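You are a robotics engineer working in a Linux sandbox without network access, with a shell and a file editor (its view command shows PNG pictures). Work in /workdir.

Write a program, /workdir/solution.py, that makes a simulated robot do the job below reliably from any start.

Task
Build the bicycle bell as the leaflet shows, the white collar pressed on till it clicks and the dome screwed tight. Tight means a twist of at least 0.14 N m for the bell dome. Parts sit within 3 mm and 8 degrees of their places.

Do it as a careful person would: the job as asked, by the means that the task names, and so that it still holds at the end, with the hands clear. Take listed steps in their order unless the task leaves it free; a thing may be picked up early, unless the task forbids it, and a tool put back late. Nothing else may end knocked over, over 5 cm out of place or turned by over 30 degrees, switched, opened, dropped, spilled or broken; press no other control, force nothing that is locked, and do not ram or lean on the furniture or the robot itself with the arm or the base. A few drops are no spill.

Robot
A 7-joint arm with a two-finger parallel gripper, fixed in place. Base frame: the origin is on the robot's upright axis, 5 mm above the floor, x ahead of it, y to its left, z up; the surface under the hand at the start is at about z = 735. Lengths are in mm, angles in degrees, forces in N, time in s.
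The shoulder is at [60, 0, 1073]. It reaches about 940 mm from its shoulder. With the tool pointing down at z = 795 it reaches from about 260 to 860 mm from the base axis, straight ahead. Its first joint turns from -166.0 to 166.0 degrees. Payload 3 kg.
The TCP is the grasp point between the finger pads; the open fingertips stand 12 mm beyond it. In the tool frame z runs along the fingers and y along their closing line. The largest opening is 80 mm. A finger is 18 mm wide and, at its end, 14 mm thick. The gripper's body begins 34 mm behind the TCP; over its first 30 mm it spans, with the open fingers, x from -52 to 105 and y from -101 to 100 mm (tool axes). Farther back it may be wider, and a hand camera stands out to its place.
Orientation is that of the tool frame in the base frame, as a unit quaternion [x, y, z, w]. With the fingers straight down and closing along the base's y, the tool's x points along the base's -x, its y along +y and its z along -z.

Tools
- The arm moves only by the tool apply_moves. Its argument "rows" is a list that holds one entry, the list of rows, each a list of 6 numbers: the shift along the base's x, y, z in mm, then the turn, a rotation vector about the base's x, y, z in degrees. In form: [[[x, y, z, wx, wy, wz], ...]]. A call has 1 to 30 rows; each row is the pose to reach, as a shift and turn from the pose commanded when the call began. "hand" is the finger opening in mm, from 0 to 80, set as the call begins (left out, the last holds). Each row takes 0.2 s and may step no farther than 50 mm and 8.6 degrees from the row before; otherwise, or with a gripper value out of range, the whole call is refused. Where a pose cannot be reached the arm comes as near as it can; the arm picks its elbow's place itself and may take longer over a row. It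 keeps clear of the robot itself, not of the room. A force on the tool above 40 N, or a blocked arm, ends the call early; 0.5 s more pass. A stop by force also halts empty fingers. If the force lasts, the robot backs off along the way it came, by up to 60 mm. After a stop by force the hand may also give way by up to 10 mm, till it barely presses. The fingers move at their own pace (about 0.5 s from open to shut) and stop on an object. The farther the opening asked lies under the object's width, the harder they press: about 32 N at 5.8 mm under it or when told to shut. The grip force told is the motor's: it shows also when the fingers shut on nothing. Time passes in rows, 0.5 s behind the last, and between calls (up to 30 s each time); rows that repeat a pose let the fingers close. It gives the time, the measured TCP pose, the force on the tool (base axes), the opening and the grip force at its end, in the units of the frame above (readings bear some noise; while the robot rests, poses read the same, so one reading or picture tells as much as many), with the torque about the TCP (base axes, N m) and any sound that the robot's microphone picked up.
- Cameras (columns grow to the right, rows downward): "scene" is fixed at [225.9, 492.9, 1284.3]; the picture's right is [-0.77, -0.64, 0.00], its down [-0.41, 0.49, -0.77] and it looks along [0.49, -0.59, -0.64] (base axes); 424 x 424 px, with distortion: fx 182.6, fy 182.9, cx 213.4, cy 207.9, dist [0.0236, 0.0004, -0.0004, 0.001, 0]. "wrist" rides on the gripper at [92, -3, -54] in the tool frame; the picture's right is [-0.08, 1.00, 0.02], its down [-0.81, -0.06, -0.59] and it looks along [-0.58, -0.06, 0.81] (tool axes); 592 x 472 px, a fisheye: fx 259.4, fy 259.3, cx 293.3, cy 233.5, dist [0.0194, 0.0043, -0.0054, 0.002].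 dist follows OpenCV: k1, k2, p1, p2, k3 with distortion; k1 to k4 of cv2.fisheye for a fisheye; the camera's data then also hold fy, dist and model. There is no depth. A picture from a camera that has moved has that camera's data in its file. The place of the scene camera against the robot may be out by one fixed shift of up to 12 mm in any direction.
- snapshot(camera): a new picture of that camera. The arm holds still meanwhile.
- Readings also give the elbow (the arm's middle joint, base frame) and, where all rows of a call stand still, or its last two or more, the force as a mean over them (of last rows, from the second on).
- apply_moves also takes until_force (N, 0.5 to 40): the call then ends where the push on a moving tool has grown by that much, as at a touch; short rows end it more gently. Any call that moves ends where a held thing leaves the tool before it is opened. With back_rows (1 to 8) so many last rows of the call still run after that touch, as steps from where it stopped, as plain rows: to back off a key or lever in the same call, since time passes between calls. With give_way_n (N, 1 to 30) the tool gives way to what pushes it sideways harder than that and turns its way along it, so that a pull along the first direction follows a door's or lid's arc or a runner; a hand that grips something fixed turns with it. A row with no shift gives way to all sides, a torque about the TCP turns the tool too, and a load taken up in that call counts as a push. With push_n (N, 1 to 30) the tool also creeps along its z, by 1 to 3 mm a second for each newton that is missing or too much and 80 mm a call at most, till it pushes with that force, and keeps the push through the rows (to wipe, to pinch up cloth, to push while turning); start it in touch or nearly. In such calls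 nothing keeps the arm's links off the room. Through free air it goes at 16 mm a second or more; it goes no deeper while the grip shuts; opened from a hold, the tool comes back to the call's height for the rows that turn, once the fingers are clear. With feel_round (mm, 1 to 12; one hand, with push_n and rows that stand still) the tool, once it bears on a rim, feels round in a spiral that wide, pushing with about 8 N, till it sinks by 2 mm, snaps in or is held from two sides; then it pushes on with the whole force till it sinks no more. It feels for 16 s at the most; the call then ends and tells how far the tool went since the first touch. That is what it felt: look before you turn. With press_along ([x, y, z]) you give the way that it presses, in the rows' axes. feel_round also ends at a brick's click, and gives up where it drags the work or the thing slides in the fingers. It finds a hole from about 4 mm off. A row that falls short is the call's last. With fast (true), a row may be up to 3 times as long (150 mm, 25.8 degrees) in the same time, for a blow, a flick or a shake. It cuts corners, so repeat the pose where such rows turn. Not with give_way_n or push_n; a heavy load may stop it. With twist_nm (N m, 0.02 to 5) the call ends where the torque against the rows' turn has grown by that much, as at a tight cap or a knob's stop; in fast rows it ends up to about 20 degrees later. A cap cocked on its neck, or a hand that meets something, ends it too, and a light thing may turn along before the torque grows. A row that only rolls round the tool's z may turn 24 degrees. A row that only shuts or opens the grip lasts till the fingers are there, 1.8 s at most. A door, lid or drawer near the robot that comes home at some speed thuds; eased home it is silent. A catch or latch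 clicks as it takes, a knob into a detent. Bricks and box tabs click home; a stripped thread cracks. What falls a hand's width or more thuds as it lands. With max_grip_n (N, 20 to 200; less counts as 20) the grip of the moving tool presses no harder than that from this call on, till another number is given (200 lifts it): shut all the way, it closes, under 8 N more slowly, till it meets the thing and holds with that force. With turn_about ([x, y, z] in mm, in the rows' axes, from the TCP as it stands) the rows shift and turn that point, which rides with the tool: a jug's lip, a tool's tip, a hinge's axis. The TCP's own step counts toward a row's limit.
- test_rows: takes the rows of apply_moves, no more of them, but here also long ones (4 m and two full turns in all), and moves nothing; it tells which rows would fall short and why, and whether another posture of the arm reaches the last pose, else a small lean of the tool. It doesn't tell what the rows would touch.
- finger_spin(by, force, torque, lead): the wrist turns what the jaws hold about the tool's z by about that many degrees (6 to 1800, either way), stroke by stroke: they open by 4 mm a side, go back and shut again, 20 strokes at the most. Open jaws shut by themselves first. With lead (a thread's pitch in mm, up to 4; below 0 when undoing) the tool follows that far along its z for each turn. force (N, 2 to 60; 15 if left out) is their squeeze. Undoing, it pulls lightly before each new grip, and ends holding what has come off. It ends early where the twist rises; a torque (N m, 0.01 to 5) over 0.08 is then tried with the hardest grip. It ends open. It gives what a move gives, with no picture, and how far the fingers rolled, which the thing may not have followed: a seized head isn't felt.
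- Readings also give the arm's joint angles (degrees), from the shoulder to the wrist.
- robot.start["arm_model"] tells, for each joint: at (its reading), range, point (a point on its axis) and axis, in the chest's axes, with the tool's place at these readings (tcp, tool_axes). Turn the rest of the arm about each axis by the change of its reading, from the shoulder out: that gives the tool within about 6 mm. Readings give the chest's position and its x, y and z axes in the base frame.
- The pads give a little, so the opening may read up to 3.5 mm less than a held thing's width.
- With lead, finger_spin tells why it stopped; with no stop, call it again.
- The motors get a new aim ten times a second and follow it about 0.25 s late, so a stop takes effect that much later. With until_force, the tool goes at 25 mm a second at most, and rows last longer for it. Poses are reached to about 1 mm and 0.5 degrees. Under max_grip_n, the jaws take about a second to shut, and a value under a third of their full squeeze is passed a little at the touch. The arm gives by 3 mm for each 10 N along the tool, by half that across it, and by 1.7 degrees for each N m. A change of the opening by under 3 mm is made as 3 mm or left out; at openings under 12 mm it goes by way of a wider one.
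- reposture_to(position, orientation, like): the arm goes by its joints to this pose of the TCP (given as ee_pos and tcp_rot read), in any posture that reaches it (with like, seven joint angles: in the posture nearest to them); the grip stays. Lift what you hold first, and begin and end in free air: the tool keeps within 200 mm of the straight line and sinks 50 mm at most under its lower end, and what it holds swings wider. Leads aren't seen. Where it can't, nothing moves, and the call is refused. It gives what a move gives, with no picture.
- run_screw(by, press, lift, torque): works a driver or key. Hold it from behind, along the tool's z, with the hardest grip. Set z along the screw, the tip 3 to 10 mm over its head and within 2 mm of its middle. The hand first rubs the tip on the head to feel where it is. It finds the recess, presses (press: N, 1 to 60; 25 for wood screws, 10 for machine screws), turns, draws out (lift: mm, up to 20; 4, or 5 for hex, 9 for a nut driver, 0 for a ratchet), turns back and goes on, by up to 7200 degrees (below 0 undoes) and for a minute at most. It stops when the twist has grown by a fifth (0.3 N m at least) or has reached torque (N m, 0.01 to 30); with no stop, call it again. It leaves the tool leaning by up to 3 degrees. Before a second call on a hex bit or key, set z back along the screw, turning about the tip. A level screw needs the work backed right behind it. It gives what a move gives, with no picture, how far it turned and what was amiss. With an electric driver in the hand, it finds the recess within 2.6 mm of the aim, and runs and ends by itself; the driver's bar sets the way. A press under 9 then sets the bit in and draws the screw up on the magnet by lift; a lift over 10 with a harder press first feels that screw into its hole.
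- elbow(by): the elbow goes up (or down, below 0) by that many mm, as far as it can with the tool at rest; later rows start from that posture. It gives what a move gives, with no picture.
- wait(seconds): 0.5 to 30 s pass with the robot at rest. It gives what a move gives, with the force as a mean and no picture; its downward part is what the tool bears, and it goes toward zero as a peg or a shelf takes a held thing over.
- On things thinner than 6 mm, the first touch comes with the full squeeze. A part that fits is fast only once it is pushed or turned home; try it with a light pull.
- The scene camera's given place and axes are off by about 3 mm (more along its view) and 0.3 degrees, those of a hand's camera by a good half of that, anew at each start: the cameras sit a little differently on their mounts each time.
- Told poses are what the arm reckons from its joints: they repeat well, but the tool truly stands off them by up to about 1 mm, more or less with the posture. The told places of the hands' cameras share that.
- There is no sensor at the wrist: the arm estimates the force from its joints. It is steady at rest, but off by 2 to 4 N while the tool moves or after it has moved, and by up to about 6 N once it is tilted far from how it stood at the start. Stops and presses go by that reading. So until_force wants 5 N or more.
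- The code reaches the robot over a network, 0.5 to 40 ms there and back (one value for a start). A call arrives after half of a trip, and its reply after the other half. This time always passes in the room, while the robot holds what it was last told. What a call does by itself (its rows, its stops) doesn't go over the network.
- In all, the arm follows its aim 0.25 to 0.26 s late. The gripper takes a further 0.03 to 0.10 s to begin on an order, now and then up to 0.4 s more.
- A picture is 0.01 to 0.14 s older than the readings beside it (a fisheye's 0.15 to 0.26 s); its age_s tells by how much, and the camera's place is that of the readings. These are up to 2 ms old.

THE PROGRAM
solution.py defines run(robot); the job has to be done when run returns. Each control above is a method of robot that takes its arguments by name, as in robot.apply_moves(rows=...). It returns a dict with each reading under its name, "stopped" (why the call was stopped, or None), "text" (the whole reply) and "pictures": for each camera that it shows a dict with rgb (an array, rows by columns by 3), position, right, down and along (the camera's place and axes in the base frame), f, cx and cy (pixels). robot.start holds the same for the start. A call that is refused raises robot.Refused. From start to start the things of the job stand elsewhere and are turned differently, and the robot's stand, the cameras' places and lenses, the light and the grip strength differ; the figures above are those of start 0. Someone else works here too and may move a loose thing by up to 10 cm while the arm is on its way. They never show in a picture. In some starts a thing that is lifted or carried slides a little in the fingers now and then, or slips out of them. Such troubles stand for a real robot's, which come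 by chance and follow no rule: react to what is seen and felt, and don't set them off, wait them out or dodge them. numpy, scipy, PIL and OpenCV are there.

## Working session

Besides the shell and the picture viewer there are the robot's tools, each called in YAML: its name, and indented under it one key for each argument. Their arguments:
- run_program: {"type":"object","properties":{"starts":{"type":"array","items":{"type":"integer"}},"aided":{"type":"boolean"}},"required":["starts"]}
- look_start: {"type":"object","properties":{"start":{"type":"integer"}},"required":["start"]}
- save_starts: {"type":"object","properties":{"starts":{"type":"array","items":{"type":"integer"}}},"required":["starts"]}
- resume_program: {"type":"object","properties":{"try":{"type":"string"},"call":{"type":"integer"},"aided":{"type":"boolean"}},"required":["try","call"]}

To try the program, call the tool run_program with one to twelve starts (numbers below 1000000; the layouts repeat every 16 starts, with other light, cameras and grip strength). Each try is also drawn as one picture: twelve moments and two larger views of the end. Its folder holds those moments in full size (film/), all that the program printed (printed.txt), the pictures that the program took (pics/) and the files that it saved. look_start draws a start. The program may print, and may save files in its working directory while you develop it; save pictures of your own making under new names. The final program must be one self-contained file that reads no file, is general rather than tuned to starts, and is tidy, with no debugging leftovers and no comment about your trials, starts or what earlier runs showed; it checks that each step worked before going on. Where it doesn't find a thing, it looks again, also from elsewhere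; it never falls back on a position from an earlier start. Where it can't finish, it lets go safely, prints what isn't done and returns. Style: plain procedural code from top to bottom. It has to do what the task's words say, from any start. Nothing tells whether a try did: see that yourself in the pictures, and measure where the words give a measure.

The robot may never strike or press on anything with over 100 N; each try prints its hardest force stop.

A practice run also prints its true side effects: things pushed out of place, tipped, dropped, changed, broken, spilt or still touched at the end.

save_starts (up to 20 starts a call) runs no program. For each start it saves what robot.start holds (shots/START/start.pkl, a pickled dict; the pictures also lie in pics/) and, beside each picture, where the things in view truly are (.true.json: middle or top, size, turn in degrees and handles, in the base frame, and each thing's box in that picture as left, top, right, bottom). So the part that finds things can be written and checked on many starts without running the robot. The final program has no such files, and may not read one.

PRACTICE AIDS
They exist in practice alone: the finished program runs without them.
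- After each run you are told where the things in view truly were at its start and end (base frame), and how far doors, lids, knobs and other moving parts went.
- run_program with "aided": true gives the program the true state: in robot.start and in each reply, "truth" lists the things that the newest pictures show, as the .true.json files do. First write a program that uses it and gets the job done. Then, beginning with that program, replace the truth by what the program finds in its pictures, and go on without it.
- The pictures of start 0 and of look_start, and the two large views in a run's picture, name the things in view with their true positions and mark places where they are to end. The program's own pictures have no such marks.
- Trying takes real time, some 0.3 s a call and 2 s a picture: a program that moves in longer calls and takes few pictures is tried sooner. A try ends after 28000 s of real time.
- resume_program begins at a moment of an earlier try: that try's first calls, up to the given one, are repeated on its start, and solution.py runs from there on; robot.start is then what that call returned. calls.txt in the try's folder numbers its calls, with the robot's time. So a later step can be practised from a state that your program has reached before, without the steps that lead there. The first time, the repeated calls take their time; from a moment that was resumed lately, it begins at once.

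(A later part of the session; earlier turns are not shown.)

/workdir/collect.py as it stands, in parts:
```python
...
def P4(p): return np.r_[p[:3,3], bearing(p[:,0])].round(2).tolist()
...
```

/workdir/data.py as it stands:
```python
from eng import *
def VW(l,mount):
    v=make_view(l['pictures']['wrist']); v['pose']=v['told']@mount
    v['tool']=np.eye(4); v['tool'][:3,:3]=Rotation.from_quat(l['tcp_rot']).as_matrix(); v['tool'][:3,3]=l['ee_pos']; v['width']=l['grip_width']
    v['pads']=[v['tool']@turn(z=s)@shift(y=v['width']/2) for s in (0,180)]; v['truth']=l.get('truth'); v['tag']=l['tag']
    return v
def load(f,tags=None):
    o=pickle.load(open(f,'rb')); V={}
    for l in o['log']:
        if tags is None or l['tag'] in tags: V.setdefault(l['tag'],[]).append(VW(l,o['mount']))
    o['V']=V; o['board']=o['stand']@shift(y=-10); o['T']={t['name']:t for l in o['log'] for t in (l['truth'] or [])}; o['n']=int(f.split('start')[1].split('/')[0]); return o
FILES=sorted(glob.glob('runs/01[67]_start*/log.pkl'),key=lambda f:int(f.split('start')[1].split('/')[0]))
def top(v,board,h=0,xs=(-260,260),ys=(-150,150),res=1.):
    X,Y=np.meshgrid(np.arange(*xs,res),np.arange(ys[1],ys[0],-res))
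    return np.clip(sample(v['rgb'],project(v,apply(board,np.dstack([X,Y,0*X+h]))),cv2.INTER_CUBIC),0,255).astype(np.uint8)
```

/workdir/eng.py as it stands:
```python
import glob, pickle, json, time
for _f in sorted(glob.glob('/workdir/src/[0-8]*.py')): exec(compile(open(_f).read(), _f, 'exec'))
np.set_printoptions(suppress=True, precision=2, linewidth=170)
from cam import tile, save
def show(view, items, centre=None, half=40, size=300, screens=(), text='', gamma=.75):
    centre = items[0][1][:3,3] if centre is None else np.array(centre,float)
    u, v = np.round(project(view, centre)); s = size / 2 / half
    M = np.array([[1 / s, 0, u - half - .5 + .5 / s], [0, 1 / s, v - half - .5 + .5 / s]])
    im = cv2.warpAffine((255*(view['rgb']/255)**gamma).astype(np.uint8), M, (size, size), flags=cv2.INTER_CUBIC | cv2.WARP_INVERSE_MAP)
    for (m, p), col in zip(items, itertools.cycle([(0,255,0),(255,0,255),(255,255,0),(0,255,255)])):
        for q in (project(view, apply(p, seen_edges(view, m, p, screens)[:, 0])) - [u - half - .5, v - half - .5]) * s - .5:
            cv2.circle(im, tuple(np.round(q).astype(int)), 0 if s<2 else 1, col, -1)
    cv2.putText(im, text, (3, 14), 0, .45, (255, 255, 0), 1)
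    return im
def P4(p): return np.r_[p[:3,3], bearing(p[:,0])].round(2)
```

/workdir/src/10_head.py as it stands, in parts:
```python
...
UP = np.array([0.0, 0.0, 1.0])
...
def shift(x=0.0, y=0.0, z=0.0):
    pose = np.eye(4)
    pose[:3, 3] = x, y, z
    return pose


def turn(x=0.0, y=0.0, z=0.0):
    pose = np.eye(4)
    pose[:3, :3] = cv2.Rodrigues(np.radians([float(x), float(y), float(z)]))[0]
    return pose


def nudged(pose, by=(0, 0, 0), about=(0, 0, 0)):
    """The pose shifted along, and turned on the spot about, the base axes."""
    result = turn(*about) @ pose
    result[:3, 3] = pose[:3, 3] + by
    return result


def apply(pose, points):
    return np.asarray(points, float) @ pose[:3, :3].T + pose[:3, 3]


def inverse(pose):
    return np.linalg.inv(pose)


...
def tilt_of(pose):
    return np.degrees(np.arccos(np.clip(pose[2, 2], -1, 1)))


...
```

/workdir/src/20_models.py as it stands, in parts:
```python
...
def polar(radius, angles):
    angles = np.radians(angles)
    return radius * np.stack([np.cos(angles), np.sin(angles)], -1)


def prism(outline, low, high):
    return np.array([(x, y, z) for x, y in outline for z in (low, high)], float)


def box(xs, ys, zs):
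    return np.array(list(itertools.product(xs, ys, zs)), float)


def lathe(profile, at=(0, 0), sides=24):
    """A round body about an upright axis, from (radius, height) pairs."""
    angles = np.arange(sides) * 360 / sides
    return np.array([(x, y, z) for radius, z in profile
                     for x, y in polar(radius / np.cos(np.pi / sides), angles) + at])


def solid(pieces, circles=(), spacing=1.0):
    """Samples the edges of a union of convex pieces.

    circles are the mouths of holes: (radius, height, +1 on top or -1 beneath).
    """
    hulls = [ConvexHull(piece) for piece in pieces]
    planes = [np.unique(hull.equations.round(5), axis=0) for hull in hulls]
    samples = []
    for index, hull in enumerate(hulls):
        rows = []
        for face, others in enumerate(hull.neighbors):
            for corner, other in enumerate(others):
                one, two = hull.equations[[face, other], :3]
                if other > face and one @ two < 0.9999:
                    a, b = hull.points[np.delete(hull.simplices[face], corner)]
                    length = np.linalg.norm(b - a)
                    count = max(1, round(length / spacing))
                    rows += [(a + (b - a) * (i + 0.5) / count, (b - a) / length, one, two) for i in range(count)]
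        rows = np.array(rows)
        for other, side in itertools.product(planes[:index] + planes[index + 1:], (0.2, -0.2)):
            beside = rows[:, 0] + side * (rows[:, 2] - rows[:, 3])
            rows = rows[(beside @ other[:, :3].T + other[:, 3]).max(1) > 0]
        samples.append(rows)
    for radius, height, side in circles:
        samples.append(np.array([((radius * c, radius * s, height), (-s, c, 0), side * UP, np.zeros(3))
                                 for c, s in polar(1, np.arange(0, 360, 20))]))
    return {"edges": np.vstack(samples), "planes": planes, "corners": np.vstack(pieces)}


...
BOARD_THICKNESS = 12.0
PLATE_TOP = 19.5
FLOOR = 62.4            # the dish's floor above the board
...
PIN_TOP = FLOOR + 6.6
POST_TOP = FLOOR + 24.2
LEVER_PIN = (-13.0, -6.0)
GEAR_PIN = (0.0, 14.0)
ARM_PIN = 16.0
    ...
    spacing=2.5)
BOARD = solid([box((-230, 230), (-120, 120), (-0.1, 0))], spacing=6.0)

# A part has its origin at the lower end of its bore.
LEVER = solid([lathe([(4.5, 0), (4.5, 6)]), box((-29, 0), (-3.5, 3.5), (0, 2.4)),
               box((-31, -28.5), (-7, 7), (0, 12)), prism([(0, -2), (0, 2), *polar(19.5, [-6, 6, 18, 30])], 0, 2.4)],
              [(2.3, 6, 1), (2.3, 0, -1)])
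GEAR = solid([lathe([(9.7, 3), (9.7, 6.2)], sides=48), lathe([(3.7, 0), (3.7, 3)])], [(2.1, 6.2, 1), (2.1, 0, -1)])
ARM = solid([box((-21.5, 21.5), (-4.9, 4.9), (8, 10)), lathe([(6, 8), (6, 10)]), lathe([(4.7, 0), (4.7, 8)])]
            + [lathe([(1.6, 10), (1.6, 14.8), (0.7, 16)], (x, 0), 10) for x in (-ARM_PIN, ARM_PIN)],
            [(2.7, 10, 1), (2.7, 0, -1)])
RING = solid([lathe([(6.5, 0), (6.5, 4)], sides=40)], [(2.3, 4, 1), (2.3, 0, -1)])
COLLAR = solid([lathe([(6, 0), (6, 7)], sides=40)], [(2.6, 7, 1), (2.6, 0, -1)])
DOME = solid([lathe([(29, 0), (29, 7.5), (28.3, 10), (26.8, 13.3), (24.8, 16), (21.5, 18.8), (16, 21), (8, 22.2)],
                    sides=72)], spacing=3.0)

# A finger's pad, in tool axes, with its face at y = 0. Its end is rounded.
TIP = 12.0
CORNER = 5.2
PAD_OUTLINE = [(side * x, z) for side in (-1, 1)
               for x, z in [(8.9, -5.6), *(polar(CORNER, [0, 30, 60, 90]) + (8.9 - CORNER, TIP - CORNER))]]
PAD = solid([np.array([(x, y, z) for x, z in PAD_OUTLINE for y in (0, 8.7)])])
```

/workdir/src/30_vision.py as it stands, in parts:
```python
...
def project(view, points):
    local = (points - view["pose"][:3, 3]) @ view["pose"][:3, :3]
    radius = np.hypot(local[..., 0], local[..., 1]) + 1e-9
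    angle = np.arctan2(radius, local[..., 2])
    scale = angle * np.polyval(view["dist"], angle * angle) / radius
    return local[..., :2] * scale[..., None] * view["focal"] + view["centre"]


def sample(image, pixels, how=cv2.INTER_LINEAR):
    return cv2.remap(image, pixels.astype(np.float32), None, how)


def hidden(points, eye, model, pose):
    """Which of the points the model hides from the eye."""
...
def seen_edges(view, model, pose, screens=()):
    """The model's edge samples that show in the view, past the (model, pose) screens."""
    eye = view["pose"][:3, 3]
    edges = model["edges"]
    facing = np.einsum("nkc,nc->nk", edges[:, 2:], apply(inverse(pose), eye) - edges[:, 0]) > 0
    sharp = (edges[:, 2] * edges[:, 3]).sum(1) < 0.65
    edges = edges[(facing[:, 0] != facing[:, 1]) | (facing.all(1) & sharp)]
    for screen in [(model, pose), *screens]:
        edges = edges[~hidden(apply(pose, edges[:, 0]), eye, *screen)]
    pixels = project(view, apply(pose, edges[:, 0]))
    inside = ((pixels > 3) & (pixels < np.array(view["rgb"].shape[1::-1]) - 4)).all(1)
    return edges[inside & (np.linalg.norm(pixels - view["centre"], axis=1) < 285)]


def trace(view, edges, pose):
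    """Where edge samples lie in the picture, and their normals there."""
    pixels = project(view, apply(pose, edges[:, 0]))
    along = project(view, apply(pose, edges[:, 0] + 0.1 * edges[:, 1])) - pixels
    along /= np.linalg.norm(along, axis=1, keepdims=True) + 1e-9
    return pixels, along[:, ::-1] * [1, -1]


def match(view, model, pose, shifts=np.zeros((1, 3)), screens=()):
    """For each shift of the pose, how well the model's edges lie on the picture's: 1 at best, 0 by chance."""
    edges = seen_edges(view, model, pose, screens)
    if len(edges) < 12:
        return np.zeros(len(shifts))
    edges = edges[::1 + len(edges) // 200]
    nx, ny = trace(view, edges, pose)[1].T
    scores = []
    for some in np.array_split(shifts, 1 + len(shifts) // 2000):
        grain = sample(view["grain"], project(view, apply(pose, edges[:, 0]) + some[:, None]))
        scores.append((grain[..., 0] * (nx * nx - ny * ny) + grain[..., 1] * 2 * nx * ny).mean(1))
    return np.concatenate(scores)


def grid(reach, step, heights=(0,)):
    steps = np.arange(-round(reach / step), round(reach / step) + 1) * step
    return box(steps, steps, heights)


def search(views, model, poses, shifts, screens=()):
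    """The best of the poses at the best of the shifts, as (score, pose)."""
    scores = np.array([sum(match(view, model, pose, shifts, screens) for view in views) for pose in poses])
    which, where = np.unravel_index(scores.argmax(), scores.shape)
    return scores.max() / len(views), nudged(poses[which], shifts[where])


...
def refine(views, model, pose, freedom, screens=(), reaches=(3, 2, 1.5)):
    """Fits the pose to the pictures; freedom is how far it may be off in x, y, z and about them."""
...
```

View /workdir/my/a.png

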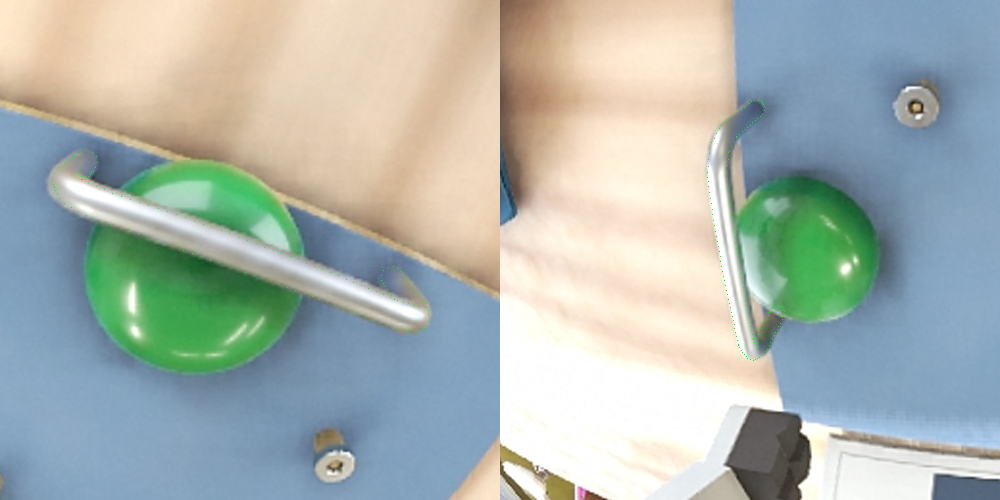

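```bash
cd /workdir && python3 - <<'E'
s=open('src/20_models.py').read()
s=s.replace('''def solid(pieces, circles=(), spacing=1.0):
    """Samples the edges of a union of convex pieces.

    circles are the mouths of holes: (radius, height, +1 on top or -1 beneath).
    """''','''def solid(pieces, circles=(), colour=None, spacing=1.0):
    """Samples the edges of a union of convex pieces.

    circles are the mouths of holes: (radius, height, +1 on top or -1 beneath).
    colour holds the ranges of lightness, redness and yellowness, as logarithms against the board's blue.
    """''')
s=s.replace('''    samples = []
''','''    samples, flesh = [], []
''').replace('''        rows = np.array(rows)
''','''        rows = np.array(rows)
        flesh.append(0.7 * rows[:, 0] + 0.3 * hull.points.mean(0))
''').replace('''    return {"edges": np.vstack(samples), "planes": planes, "corners": np.vstack(pieces)}
''','''    flesh = np.vstack(flesh)
    return {"edges": np.vstack(samples), "planes": planes, "corners": np.vstack(pieces), "colour": colour,
            "flesh": flesh[::1 + len(flesh) // 50]}


def inside(model, points):
    return np.any([(points @ planes[:, :3].T + planes[:, 3]).max(1) < 0 for planes in model["planes"]], axis=0)
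''')
a=s.index('BOARD = solid'); b=s.index("# A finger's pad")
s=s[:a]+'''BOARD = solid([box((-230, 230), (-120, 120), (-0.1, 0))], spacing=6.0)
PEGS = np.array([(-168, 50, 9.1), (-105, 50, 9.1), (100, 50, 10.1), (107.5, -55, 10.1), (163.3, -55, 10.1)])
BLOCK = np.array([-157.8, -55.3, 8.3])
HANDLE = [(-45, 0), (-45, 21), (-42, 29), (-34, 32), (34, 32), (42, 29), (45, 21), (45, 0)]
ROD = lathe([(1.2, -3), (3.2, -1), (3.2, 1), (1.2, 3)], sides=8)
KIT = solid([box((-230, 230), (-120, 120), (-BOARD_THICKNESS, 0)), box((-20, 20), (-17, 17), (-8.3, 0)) + BLOCK]
            + [lathe([(4.8, 0), (4.8, z)], (x, y), 12) for x, y, z in PEGS]
            + [np.vstack([ROD + (x, *a), ROD + (x, *b)]) for x in (-222.3, 222.3) for a, b in zip(HANDLE, HANDLE[1:])],
            spacing=4.0)
ROOM = solid([box((-500, 500), (-500, 400), (-80, -BOARD_THICKNESS)),
              np.array([(x, *yz) for x in (-260, 260) for yz in ((132, -12), (400, -12), (266, 260))])], spacing=20.0)

# A part has its origin at the lower end of its bore.
LEVER = solid([lathe([(4.5, 0), (4.5, 6)]), box((-29, 0), (-3.5, 3.5), (0, 2.4)),
               box((-31, -28.5), (-7, 7), (0, 12)), prism([(0, -2), (0, 2), *polar(19.5, [-6, 6, 18, 30])], 0, 2.4)],
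              [(2.3, 6, 1), (2.3, 0, -1)], [(-2.5, -0.4), (0.15, 0.5), (0.2, 0.75)])
GEAR = solid([lathe([(9.7, 3), (9.7, 6.2)], sides=48), lathe([(3.7, 0), (3.7, 3)])],
             [(2.1, 6.2, 1), (2.1, 0, -1)], [(-1.8, 1.2), (0.25, 0.85), (0.85, 4)])
ARM = solid([box((-21.5, 21.5), (-4.9, 4.9), (8, 10)), lathe([(6, 8), (6, 10)]), lathe([(4.7, 0), (4.7, 8)])]
            + [lathe([(1.6, 10), (1.6, 14.8), (0.7, 16)], (x, 0), 10) for x in (-ARM_PIN, ARM_PIN)],
            [(2.7, 10, 1), (2.7, 0, -1)], [(-1.8, 0.8), (0.6, 4), (0.2, 3)])
RING = solid([lathe([(6.5, 0), (6.5, 4)], sides=40)],
             [(2.3, 4, 1), (2.3, 0, -1)], [(-0.6, 1.5), (0.15, 0.45), (0.18, 0.6)])
COLLAR = solid([lathe([(6, 0), (6, 7)], sides=40)],
               [(2.6, 7, 1), (2.6, 0, -1)], [(-0.1, 1.5), (0.15, 0.42), (0.18, 0.5)])
DOME = solid([lathe([(29, 0), (29, 7.5), (28.3, 10), (26.8, 13.3), (24.8, 16), (21.5, 18.8), (16, 21), (8, 22.2)],
                    sides=72)], [], [(-1.5, 0.8), (-2, 0.05), (0.15, 1.2)], spacing=3.0)

'''+s[b:]
open('src/20_models.py','w').write(s)

s=open('src/30_vision.py').read()
a=s.index('def match('); b=s.index('def grid(')
s=s[:a]+'''def likeness(view, points, model):
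    """How much the picture has the model's colour at the points, from 0 to 1."""
    red, green, blue = np.moveaxis(np.log((sample(view["rgb"], project(view, points)) + 8) / (view["blue"] + 8)), -1, 0)
    tint = np.stack([(red + green + blue) / 3, red - green, (red + green) / 2 - blue], -1)
    low, high = np.transpose(model["colour"])
    return np.clip(1 + np.minimum(tint - low, high - tint) / (0.3, 0.12, 0.15), 0, 1).prod(-1)


def match(view, model, pose, shifts=np.zeros((1, 3)), screens=()):
    """For each shift of the pose, how well the model's edges and colour fit: 1 at best, 0 by chance."""
    edges = seen_edges(view, model, pose, screens)
    flesh = apply(pose, model["flesh"])
    for screen in screens:
        flesh = flesh[~hidden(flesh, view["pose"][:3, 3], *screen)]
    if len(edges) < 12 or not len(flesh):
        return np.zeros(len(shifts))
    edges = edges[::1 + len(edges) // 150]
    nx, ny = trace(view, edges, pose)[1].T
    scores = []
    for some in np.array_split(shifts[:, None], 1 + len(shifts) // 2000):
        grain = sample(view["grain"], project(view, apply(pose, edges[:, 0]) + some))
        scores.append((grain[..., 0] * (nx * nx - ny * ny) + grain[..., 1] * 2 * nx * ny).mean(1))
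        if model["colour"]:
            scores[-1] *= np.minimum(1.6 * likeness(view, flesh + some, model).mean(1), 1)
    return np.concatenate(scores)


'''+s[b:]
s=s.replace('''    inside = ((pixels > 3) & (pixels < np.array(view["rgb"].shape[1::-1]) - 4)).all(1)
    return edges[inside & (''','''    framed = ((pixels > 3) & (pixels < np.array(view["rgb"].shape[1::-1]) - 4)).all(1)
    return edges[framed & (''')
open('src/30_vision.py','w').write(s)
E
cat > src/25_parts.py <<'E'
def list_parts():
    """The parts in the leaflet's order.

    seat: its place on the stand. entry: how far above the seat its bore meets the pin.
    period: the turn after which it looks the same (0 if round). rests: the ways it can lie.
    grips: (x, height of the fingertips, heading, width) on the part. heading: the hand's best one on the stand.
    """
    def part(name, model, seat, top, period, rests, grips, heading):
        return SimpleNamespace(name=name, model=model, seat=seat, entry=top - seat[2, 3], period=period, grips=grips,
                               rests=[turn(), *rests], heading=heading, pose=None, fitted=False)

    return [
        part("lever", LEVER, shift(*LEVER_PIN, FLOOR) @ turn(z=61), PIN_TOP, 360,
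             [turn(y=169), turn(x=90) @ turn(z=-5), turn(x=-90) @ turn(z=-3)], [(-4, 2, 0, 9), (-4, 2, 180, 9)], 61),
        part("gear", GEAR, shift(*GEAR_PIN, FLOOR), PIN_TOP, 0, [turn(x=180), turn(x=90)], [(0, 1.8, 0, 19.5)], 90),
        part("striker arm", ARM, shift(z=FLOOR), POST_TOP, 180, [turn(x=81), turn(x=132)],
             [(0, 4.5, 90, 43), (0, 6, 0, 12)], 90),
        *[part(f"{side} ring", RING, shift(x, 0, FLOOR + 10), FLOOR + 16, 0, [turn(x=90)], [(0, -2, 0, 13)], 180)
          for side, x in (("left", -ARM_PIN), ("right", ARM_PIN))],
        part("collar", COLLAR, shift(z=FLOOR + 10), POST_TOP, 0, [turn(x=90)], [(0, 0.6, 0, 12)], 180),
        part("dome", DOME, shift(z=FLOOR + 8), POST_TOP, 0, [turn(x=180)], [(0, 1.2, 0, 58)], 100)]


E
cat > src/55_locate.py <<'E'
def supports(job, eye, point):
    """Where the line of sight through the point meets faces that a part can lie on, the highest first."""
    def at(height, frame):
        level = job.board[2, 3] + height
        spot = eye + (point - eye) * (eye[2] - level - 5) / (eye[2] - point[2]) - 5 * UP
        return spot, np.abs(apply(inverse(frame), spot)[:2])

    faces = [(FLOOR, job.stand, (24, 24), 5), (PLATE_TOP, job.stand, (59, 42), 6),
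             *[(peg[2], job.board @ shift(*peg), (4, 4), 4) for peg in PEGS],
             (BLOCK[2], job.board @ shift(*BLOCK), (20, 17), 12), (0, job.board, (230, 120), 25),
             (-BOARD_THICKNESS, job.board, (900, 900), 0)]
    for height, frame, half, doubt in faces:
        spot, off = at(height, frame)
        if (off - half).max() < doubt:
            yield spot
        if (off - half).max() < -doubt:
            return


def lying(part, rest, yaw, spot):
    """The part's pose with its middle over the spot, resting at the spot's height."""
    pose = turn(z=yaw) @ rest
    corners = apply(pose, part.model["corners"])
    return nudged(pose, spot - [*(corners.min(0) + corners.max(0))[:2] / 2, corners[:, 2].min()])


def identify(job, view, part, point, reach):
    """The part's best fitting pose within reach of the line of sight through the point, as (score, pose)."""
    eye = view["pose"][:3, 3]
    shifts = grid(reach, 1.3 * np.linalg.norm(point - eye) / view["focal"][0])
    fits = []
    for spot, rest in itertools.product(supports(job, eye, point), part.rests):
        period = part.period if abs(rest[2, 2]) > 0.999 else 360
        poses = [lying(part, rest, yaw, spot) for yaw in range(0, period or 1, 10)]
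        rough = search([view], part.model, poses, shifts)[1]
        fits.append(refine([view], part.model, rough, (2, 2, 0, 0, 0, 8 * bool(period))))
    return max(fits, key=lambda fit: fit[0])


def sightings(job, view, part):
    """The poses at which the part may show in a wide view, the likeliest first."""
    cell = 1.5
    xs, ys = np.arange(-390, 390, cell), np.arange(-280, 140, cell)
    ground = apply(job.board, box(xs, ys, [10]).reshape(len(xs), -1, 3))
    share = likeness(view, ground, part.model)
    size = np.ptp(part.model["corners"], axis=0)
    blur = min(size[:2]) / 4 / cell
    blobs = cv2.GaussianBlur(share, (0, 0), blur) - cv2.GaussianBlur(share, (0, 0), 3 * blur)
    peaks = (blobs == cv2.dilate(blobs, np.ones((13, 13)))) & (blobs > max(0.05, 0.4 * blobs.max()))
    points = ground[peaks][np.argsort(-blobs[peaks])][:14 if size.max() < 15 else 4]
    fits = sorted((identify(job, view, part, point, 2 + size.max() / 4) for point in points), key=lambda fit: -fit[0])
    return [(score, pose) for score, pose in fits if score > 0.25]


E
python3 - <<'E'
s=open('/workdir/data.py').read()
s=s.replace("    o['V']=V;","""    ov=VW([l for l in o['log'] if l['tag']=='survey'][-1],o['mount'])
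    o['blue']=np.median(sample(ov['rgb'],project(ov,apply(o['stand']@shift(y=-10),box(range(-120,120,8),range(-110,-50,8),[0])))[None])[0],0)
    for vs in V.values():
        for v in vs: v['blue']=o['blue']
    o['V']=V;""")
open('/workdir/data.py','w').write(s)
E
cat > t8.py <<'E'
from data import *
import sys
P=list_parts()
for pi in map(int,sys.argv[1:]):
  part=P[pi]
  for f in FILES:
    o=load(f,['survey']); job=SimpleNamespace(board=o['board'],stand=o['stand']); v=o['V']['survey'][-1]
    t=time.time(); r=sightings(job,v,part)
    print(part.name,o['n'],'%.1fs'%(time.time()-t),' | '.join('%.2f %s t%d'%(s,P4(inverse(job.board)@p).round().astype(int),tilt_of(p)) for s,p in r[:4]))
E
python3 t8.py 0 1 2 6 | cut -c1-150
```

```text
lever 0 5.3s 0.38 [-32  13  26  14] t169 | 0.36 [-163  -55    7 -161] t169 | 0.29 [-170  -61   15 -168] t169
lever 1 3.2s 0.57 [-174  -53    0  -80] t0 | 0.48 [-389  -29   -5   68] t169 | 0.45 [391 -11  -5 -59] t169
lever 2 3.8s 0.53 [-186  -47    0  144] t0 | 0.47 [-175  -48    9  150] t90 | 0.44 [380 -15  -5 -69] t169
lever 3 5.7s 0.49 [-155  -51    7   43] t169
lever 4 4.8s 0.62 [-179  -55    0  173] t0 | 0.51 [-390  -27   -5   67] t169 | 0.44 [370   4  -7  51] t90 | 0.42 [-167  -58   15  164] t168
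lever 5 4.9s 0.46 [-157  -57    9   14] t90 | 0.38 [-163  -53    7 -163] t169
lever 6 3.7s 0.49 [-394  -27  -12   43] t0 | 0.42 [384 -17  -5 -64] t169 | 0.36 [-32  13  26  10] t169 | 0.35 [-153  -72    9   87] t90
lever 7 4.4s 0.50 [387 -12  -5 -61] t169 | 0.50 [-395  -38   -7 -128] t90 | 0.34 [-163  -54    7 -163] t169 | 0.27 [-171  -60   15 -172] t169
lever 8 2.7s 0.53 [-180  -37    0  146] t0 | 0.51 [-389  -29   -5   59] t169 | 0.37 [390 -13 -12 -64] t0 | 0.26 [-168  -43    8  146] t0
lever 9 4.0s 0.56 [-160  -51    0   15] t0 | 0.40 [391 -11  -5 -68] t169 | 0.37 [-162  -54    7 -162] t169
lever 10 4.8s 0.78 [-431   -6   -3 -111] t90 | 0.56 [-145  -49    8 -110] t0 | 0.41 [-139  -39   15   84] t169
lever 12 4.0s 0.52 [-155  -36    0  101] t0 | 0.44 [384 -13  -5 -70] t169 | 0.41 [-147  -44    9   91] t90 | 0.30 [ 383 -143   -5   77] t169
lever 13 2.9s 0.62 [-151  -39    8   78] t0 | 0.56 [-391  -27   -5   64] t169 | 0.45 [386 -11  -5 -67] t169
lever 14 3.5s 0.50 [-388  -28   -5   67] t169 | 0.41 [379   8  -7  53] t90 | 0.39 [-156  -58    5   40] t90
gear 0 0.7s 0.85 [-109   55    0  102] t0 | 0.70 [ -12 -120   -2    0] t90 | 0.42 [-171  -64   10   49] t90
gear 1 0.6s 0.85 [-108   57    0   49] t0 | 0.42 [-142  -65    8   49] t0 | 0.31 [383   5 -12  49] t0
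gear 2 0.2s 0.90 [-105   49    9   82] t0
gear 3 0.6s 0.87 [-108   55    0   83] t0 | 0.45 [-139  -66   18   96] t90
gear 4 0.8s 0.88 [-109   56    0   93] t0 | 0.47 [-162  -66   18   22] t90 | 0.42 [-145  -67   18  -31] t90 | 0.28 [-146  -40   10   32] t90
gear 5 0.5s 0.85 [-106   51    9   46] t0 | 0.31 [-245   44   -2   78] t90
gear 6 0.6s 0.85 [-109   55    0   78] t0 | 0.40 [-152  -50   10  159] t90 | 0.40 [-164  -65    8   78] t0
gear 7 0.4s 0.89 [-109   56    0   96] t0 | 0.38 [-171  -64   10   50] t90
gear 8 0.6s 0.89 [-105   49    9   46] t0 | 0.39 [-145  -68   10  -13] t90 | 0.31 [-170  -59   18   84] t90
gear 9 0.5s 0.87 [-105   49    9   42] t0 | 0.33 [385   3 -12  42] t0 | 0.33 [-244   43   -2   63] t90
gear 10 0.6s 0.90 [-110   56    0  103] t0 | 0.41 [-236   36   10   81] t90 | 0.27 [-174  -63   10   83] t90
gear 12 0.5s 0.87 [-110   56    0  102] t0 | 0.32 [ 367    5   -2 -157] t90 | 0.31 [-168  -64   18   61] t90 | 0.28 [-245   45  -12  102] t0
gear 13 0.4s 0.88 [-110   57    0   92] t0
gear 14 0.5s 0.84 [-109   56    0   83] t0 | 0.50 [-143  -64    0   83] t0 | 0.35 [-161  -53    8   83] t0
striker arm 0 2.0s 0.49 [-173   55    0 -100] t0 | 0.49 [-173   54    0 -106] t0 | 0.36 [-158  -69   11 -159] t132
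striker arm 1 2.1s 0.58 [-173   53   11 -167] t132 | 0.56 [-174   53   11 -164] t132 | 0.33 [-160  -49    5  -60] t81 | 0.29 [-100   47   20 -150] t13
striker arm 2 0.7s 0.53 [-174   53   11 -166] t132 | 0.45 [-184   58   11   23] t132
striker arm 3 2.1s 0.52 [-169   51    5 -126] t81 | 0.48 [-170   52   11 -123] t132 | 0.40 [-171   52    5 -143] t81
striker arm 4 0.8s 0.53 [-171   51    5 -138] t81 | 0.52 [-174   55    0 -140] t0
striker arm 5 1.0s 0.57 [-174   54   11 -157] t132 | 0.40 [-179   61   11   30] t132
striker arm 6 2.9s 0.46 [-170   53   11 -103] t132 | 0.45 [-170   58   11 -101] t132 | 0.35 [ -15 -118   -7   -1] t81 | 0.34 [ -24 -126  -12  179] t0
striker arm 7 1.3s 0.44 [-174   51   11  173] t132 | 0.43 [-178   53   11  174] t132 | 0.27 [372 -53  -7 -68] t81
striker arm 8 2.5s 0.51 [-170   56   11  -81] t132 | 0.50 [-170   57   11  -81] t132 | 0.35 [ -25 -125  -12 -177] t0 | 0.35 [ -33 -124  -12 -174] t0
striker arm 9 1.2s 0.51 [-171   55   11 -116] t132 | 0.51 [-174   55    0   67] t0
striker arm 10 2.3s 0.53 [-174   56    0  129] t0 | 0.36 [-180   69    5  -56] t81 | 0.31 [-132  -53    5  -97] t81
striker arm 12 2.0s 0.55 [-172   54   11 -145] t132 | 0.54 [-172   54   11 -146] t132 | 0.40 [-185   68   11   33] t131
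striker arm 13 2.9s 0.61 [-174   54   11 -151] t132 | 0.55 [-171   52    5 -147] t81 | 0.35 [ -21 -117   -7    1] t81 | 0.35 [ -37 -125  -12  180] t0
striker arm 14 1.1s 0.43 [-186   67   11   73] t132 | 0.42 [-171   51   11 -108] t132
dome 0 0.1s 0.66 [207  81   0 102] t0
dome 1 0.1s 0.76 [179   0   0  49] t0 | 0.32 [-192   83    0   49] t0
dome 2 0.1s 0.78 [177  -3   0  82] t0
dome 3 0.2s 0.79 [189  -3   0  83] t0 | 0.31 [-197   78    0   83] t0
dome 4 0.1s 0.80 [174  55   0  93] t0
dome 5 0.1s 0.72 [154  21   0  46] t0 | 0.41 [-199   81    0   46] t0
dome 6 0.1s 0.68 [206  87   0  78] t0
dome 7 0.1s 0.77 [205   7   0  96] t0
dome 8 0.1s 0.81 [171   2   0  46] t0
dome 9 0.1s 0.81 [186  -6   0  42] t0
dome 10 0.1s 0.75 [151  60   0 103] t0
dome 12 0.1s 0.64 [227  79   0 102] t0
dome 13 0.1s 0.82 [155  71   0  92] t0
dome 14 0.2s 0.80 [155  67   0  83] t0 | 0.37 [-197   80    0   83] t0
```

```bash
cd /workdir && python3 - <<'E'
from data import *
for f in FILES[:14]:
    o=load(f,['survey']); v=o['V']['survey'][-1]
    Y,X=np.mgrid[:472,:592]; r=np.hypot(X-v['centre'][0],Y-v['centre'][1]).round().astype(int); g=v['rgb'].mean(2)
    prof=np.bincount(r.ravel(),g.ravel())/np.maximum(np.bincount(r.ravel()),1)
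    print(o['n'],v['focal'][0],v['centre'],[int(np.argmax((prof<k*prof[230:250].mean())&(np.arange(len(prof))>240))) for k in (.8,.5,.1)], v['rgb'].shape)
E
```

```text
0 259.4 [293.3 233.5] [298, 299, 300] (472, 592, 3)
1 258.9 [297.5 237.8] [296, 297, 298] (472, 592, 3)
2 251.5 [306.6 242.6] [306, 306, 307] (472, 592, 3)
3 259.5 [289.  246.9] [306, 307, 307] (472, 592, 3)
4 275.9 [279.3 239.4] [315, 316, 316] (472, 592, 3)
5 253.3 [307.6 231.6] [296, 297, 299] (472, 592, 3)
6 271.6 [302.7 234.9] [309, 310, 311] (472, 592, 3)
7 285.6 [284.8 242.5] [306, 306, 307] (472, 592, 3)
8 245.0 [292.3 227.2] [296, 297, 298] (472, 592, 3)
9 271.6 [300.  245.1] [316, 317, 318] (472, 592, 3)
10 275.4 [306.9 232.2] [308, 309, 310] (472, 592, 3)
12 263.1 [300.9 240.8] [302, 303, 305] (472, 592, 3)
13 269.8 [303.7 239.9] [305, 306, 306] (472, 592, 3)
14 257.9 [303.6 224.2] [296, 297, 298] (472, 592, 3)
```

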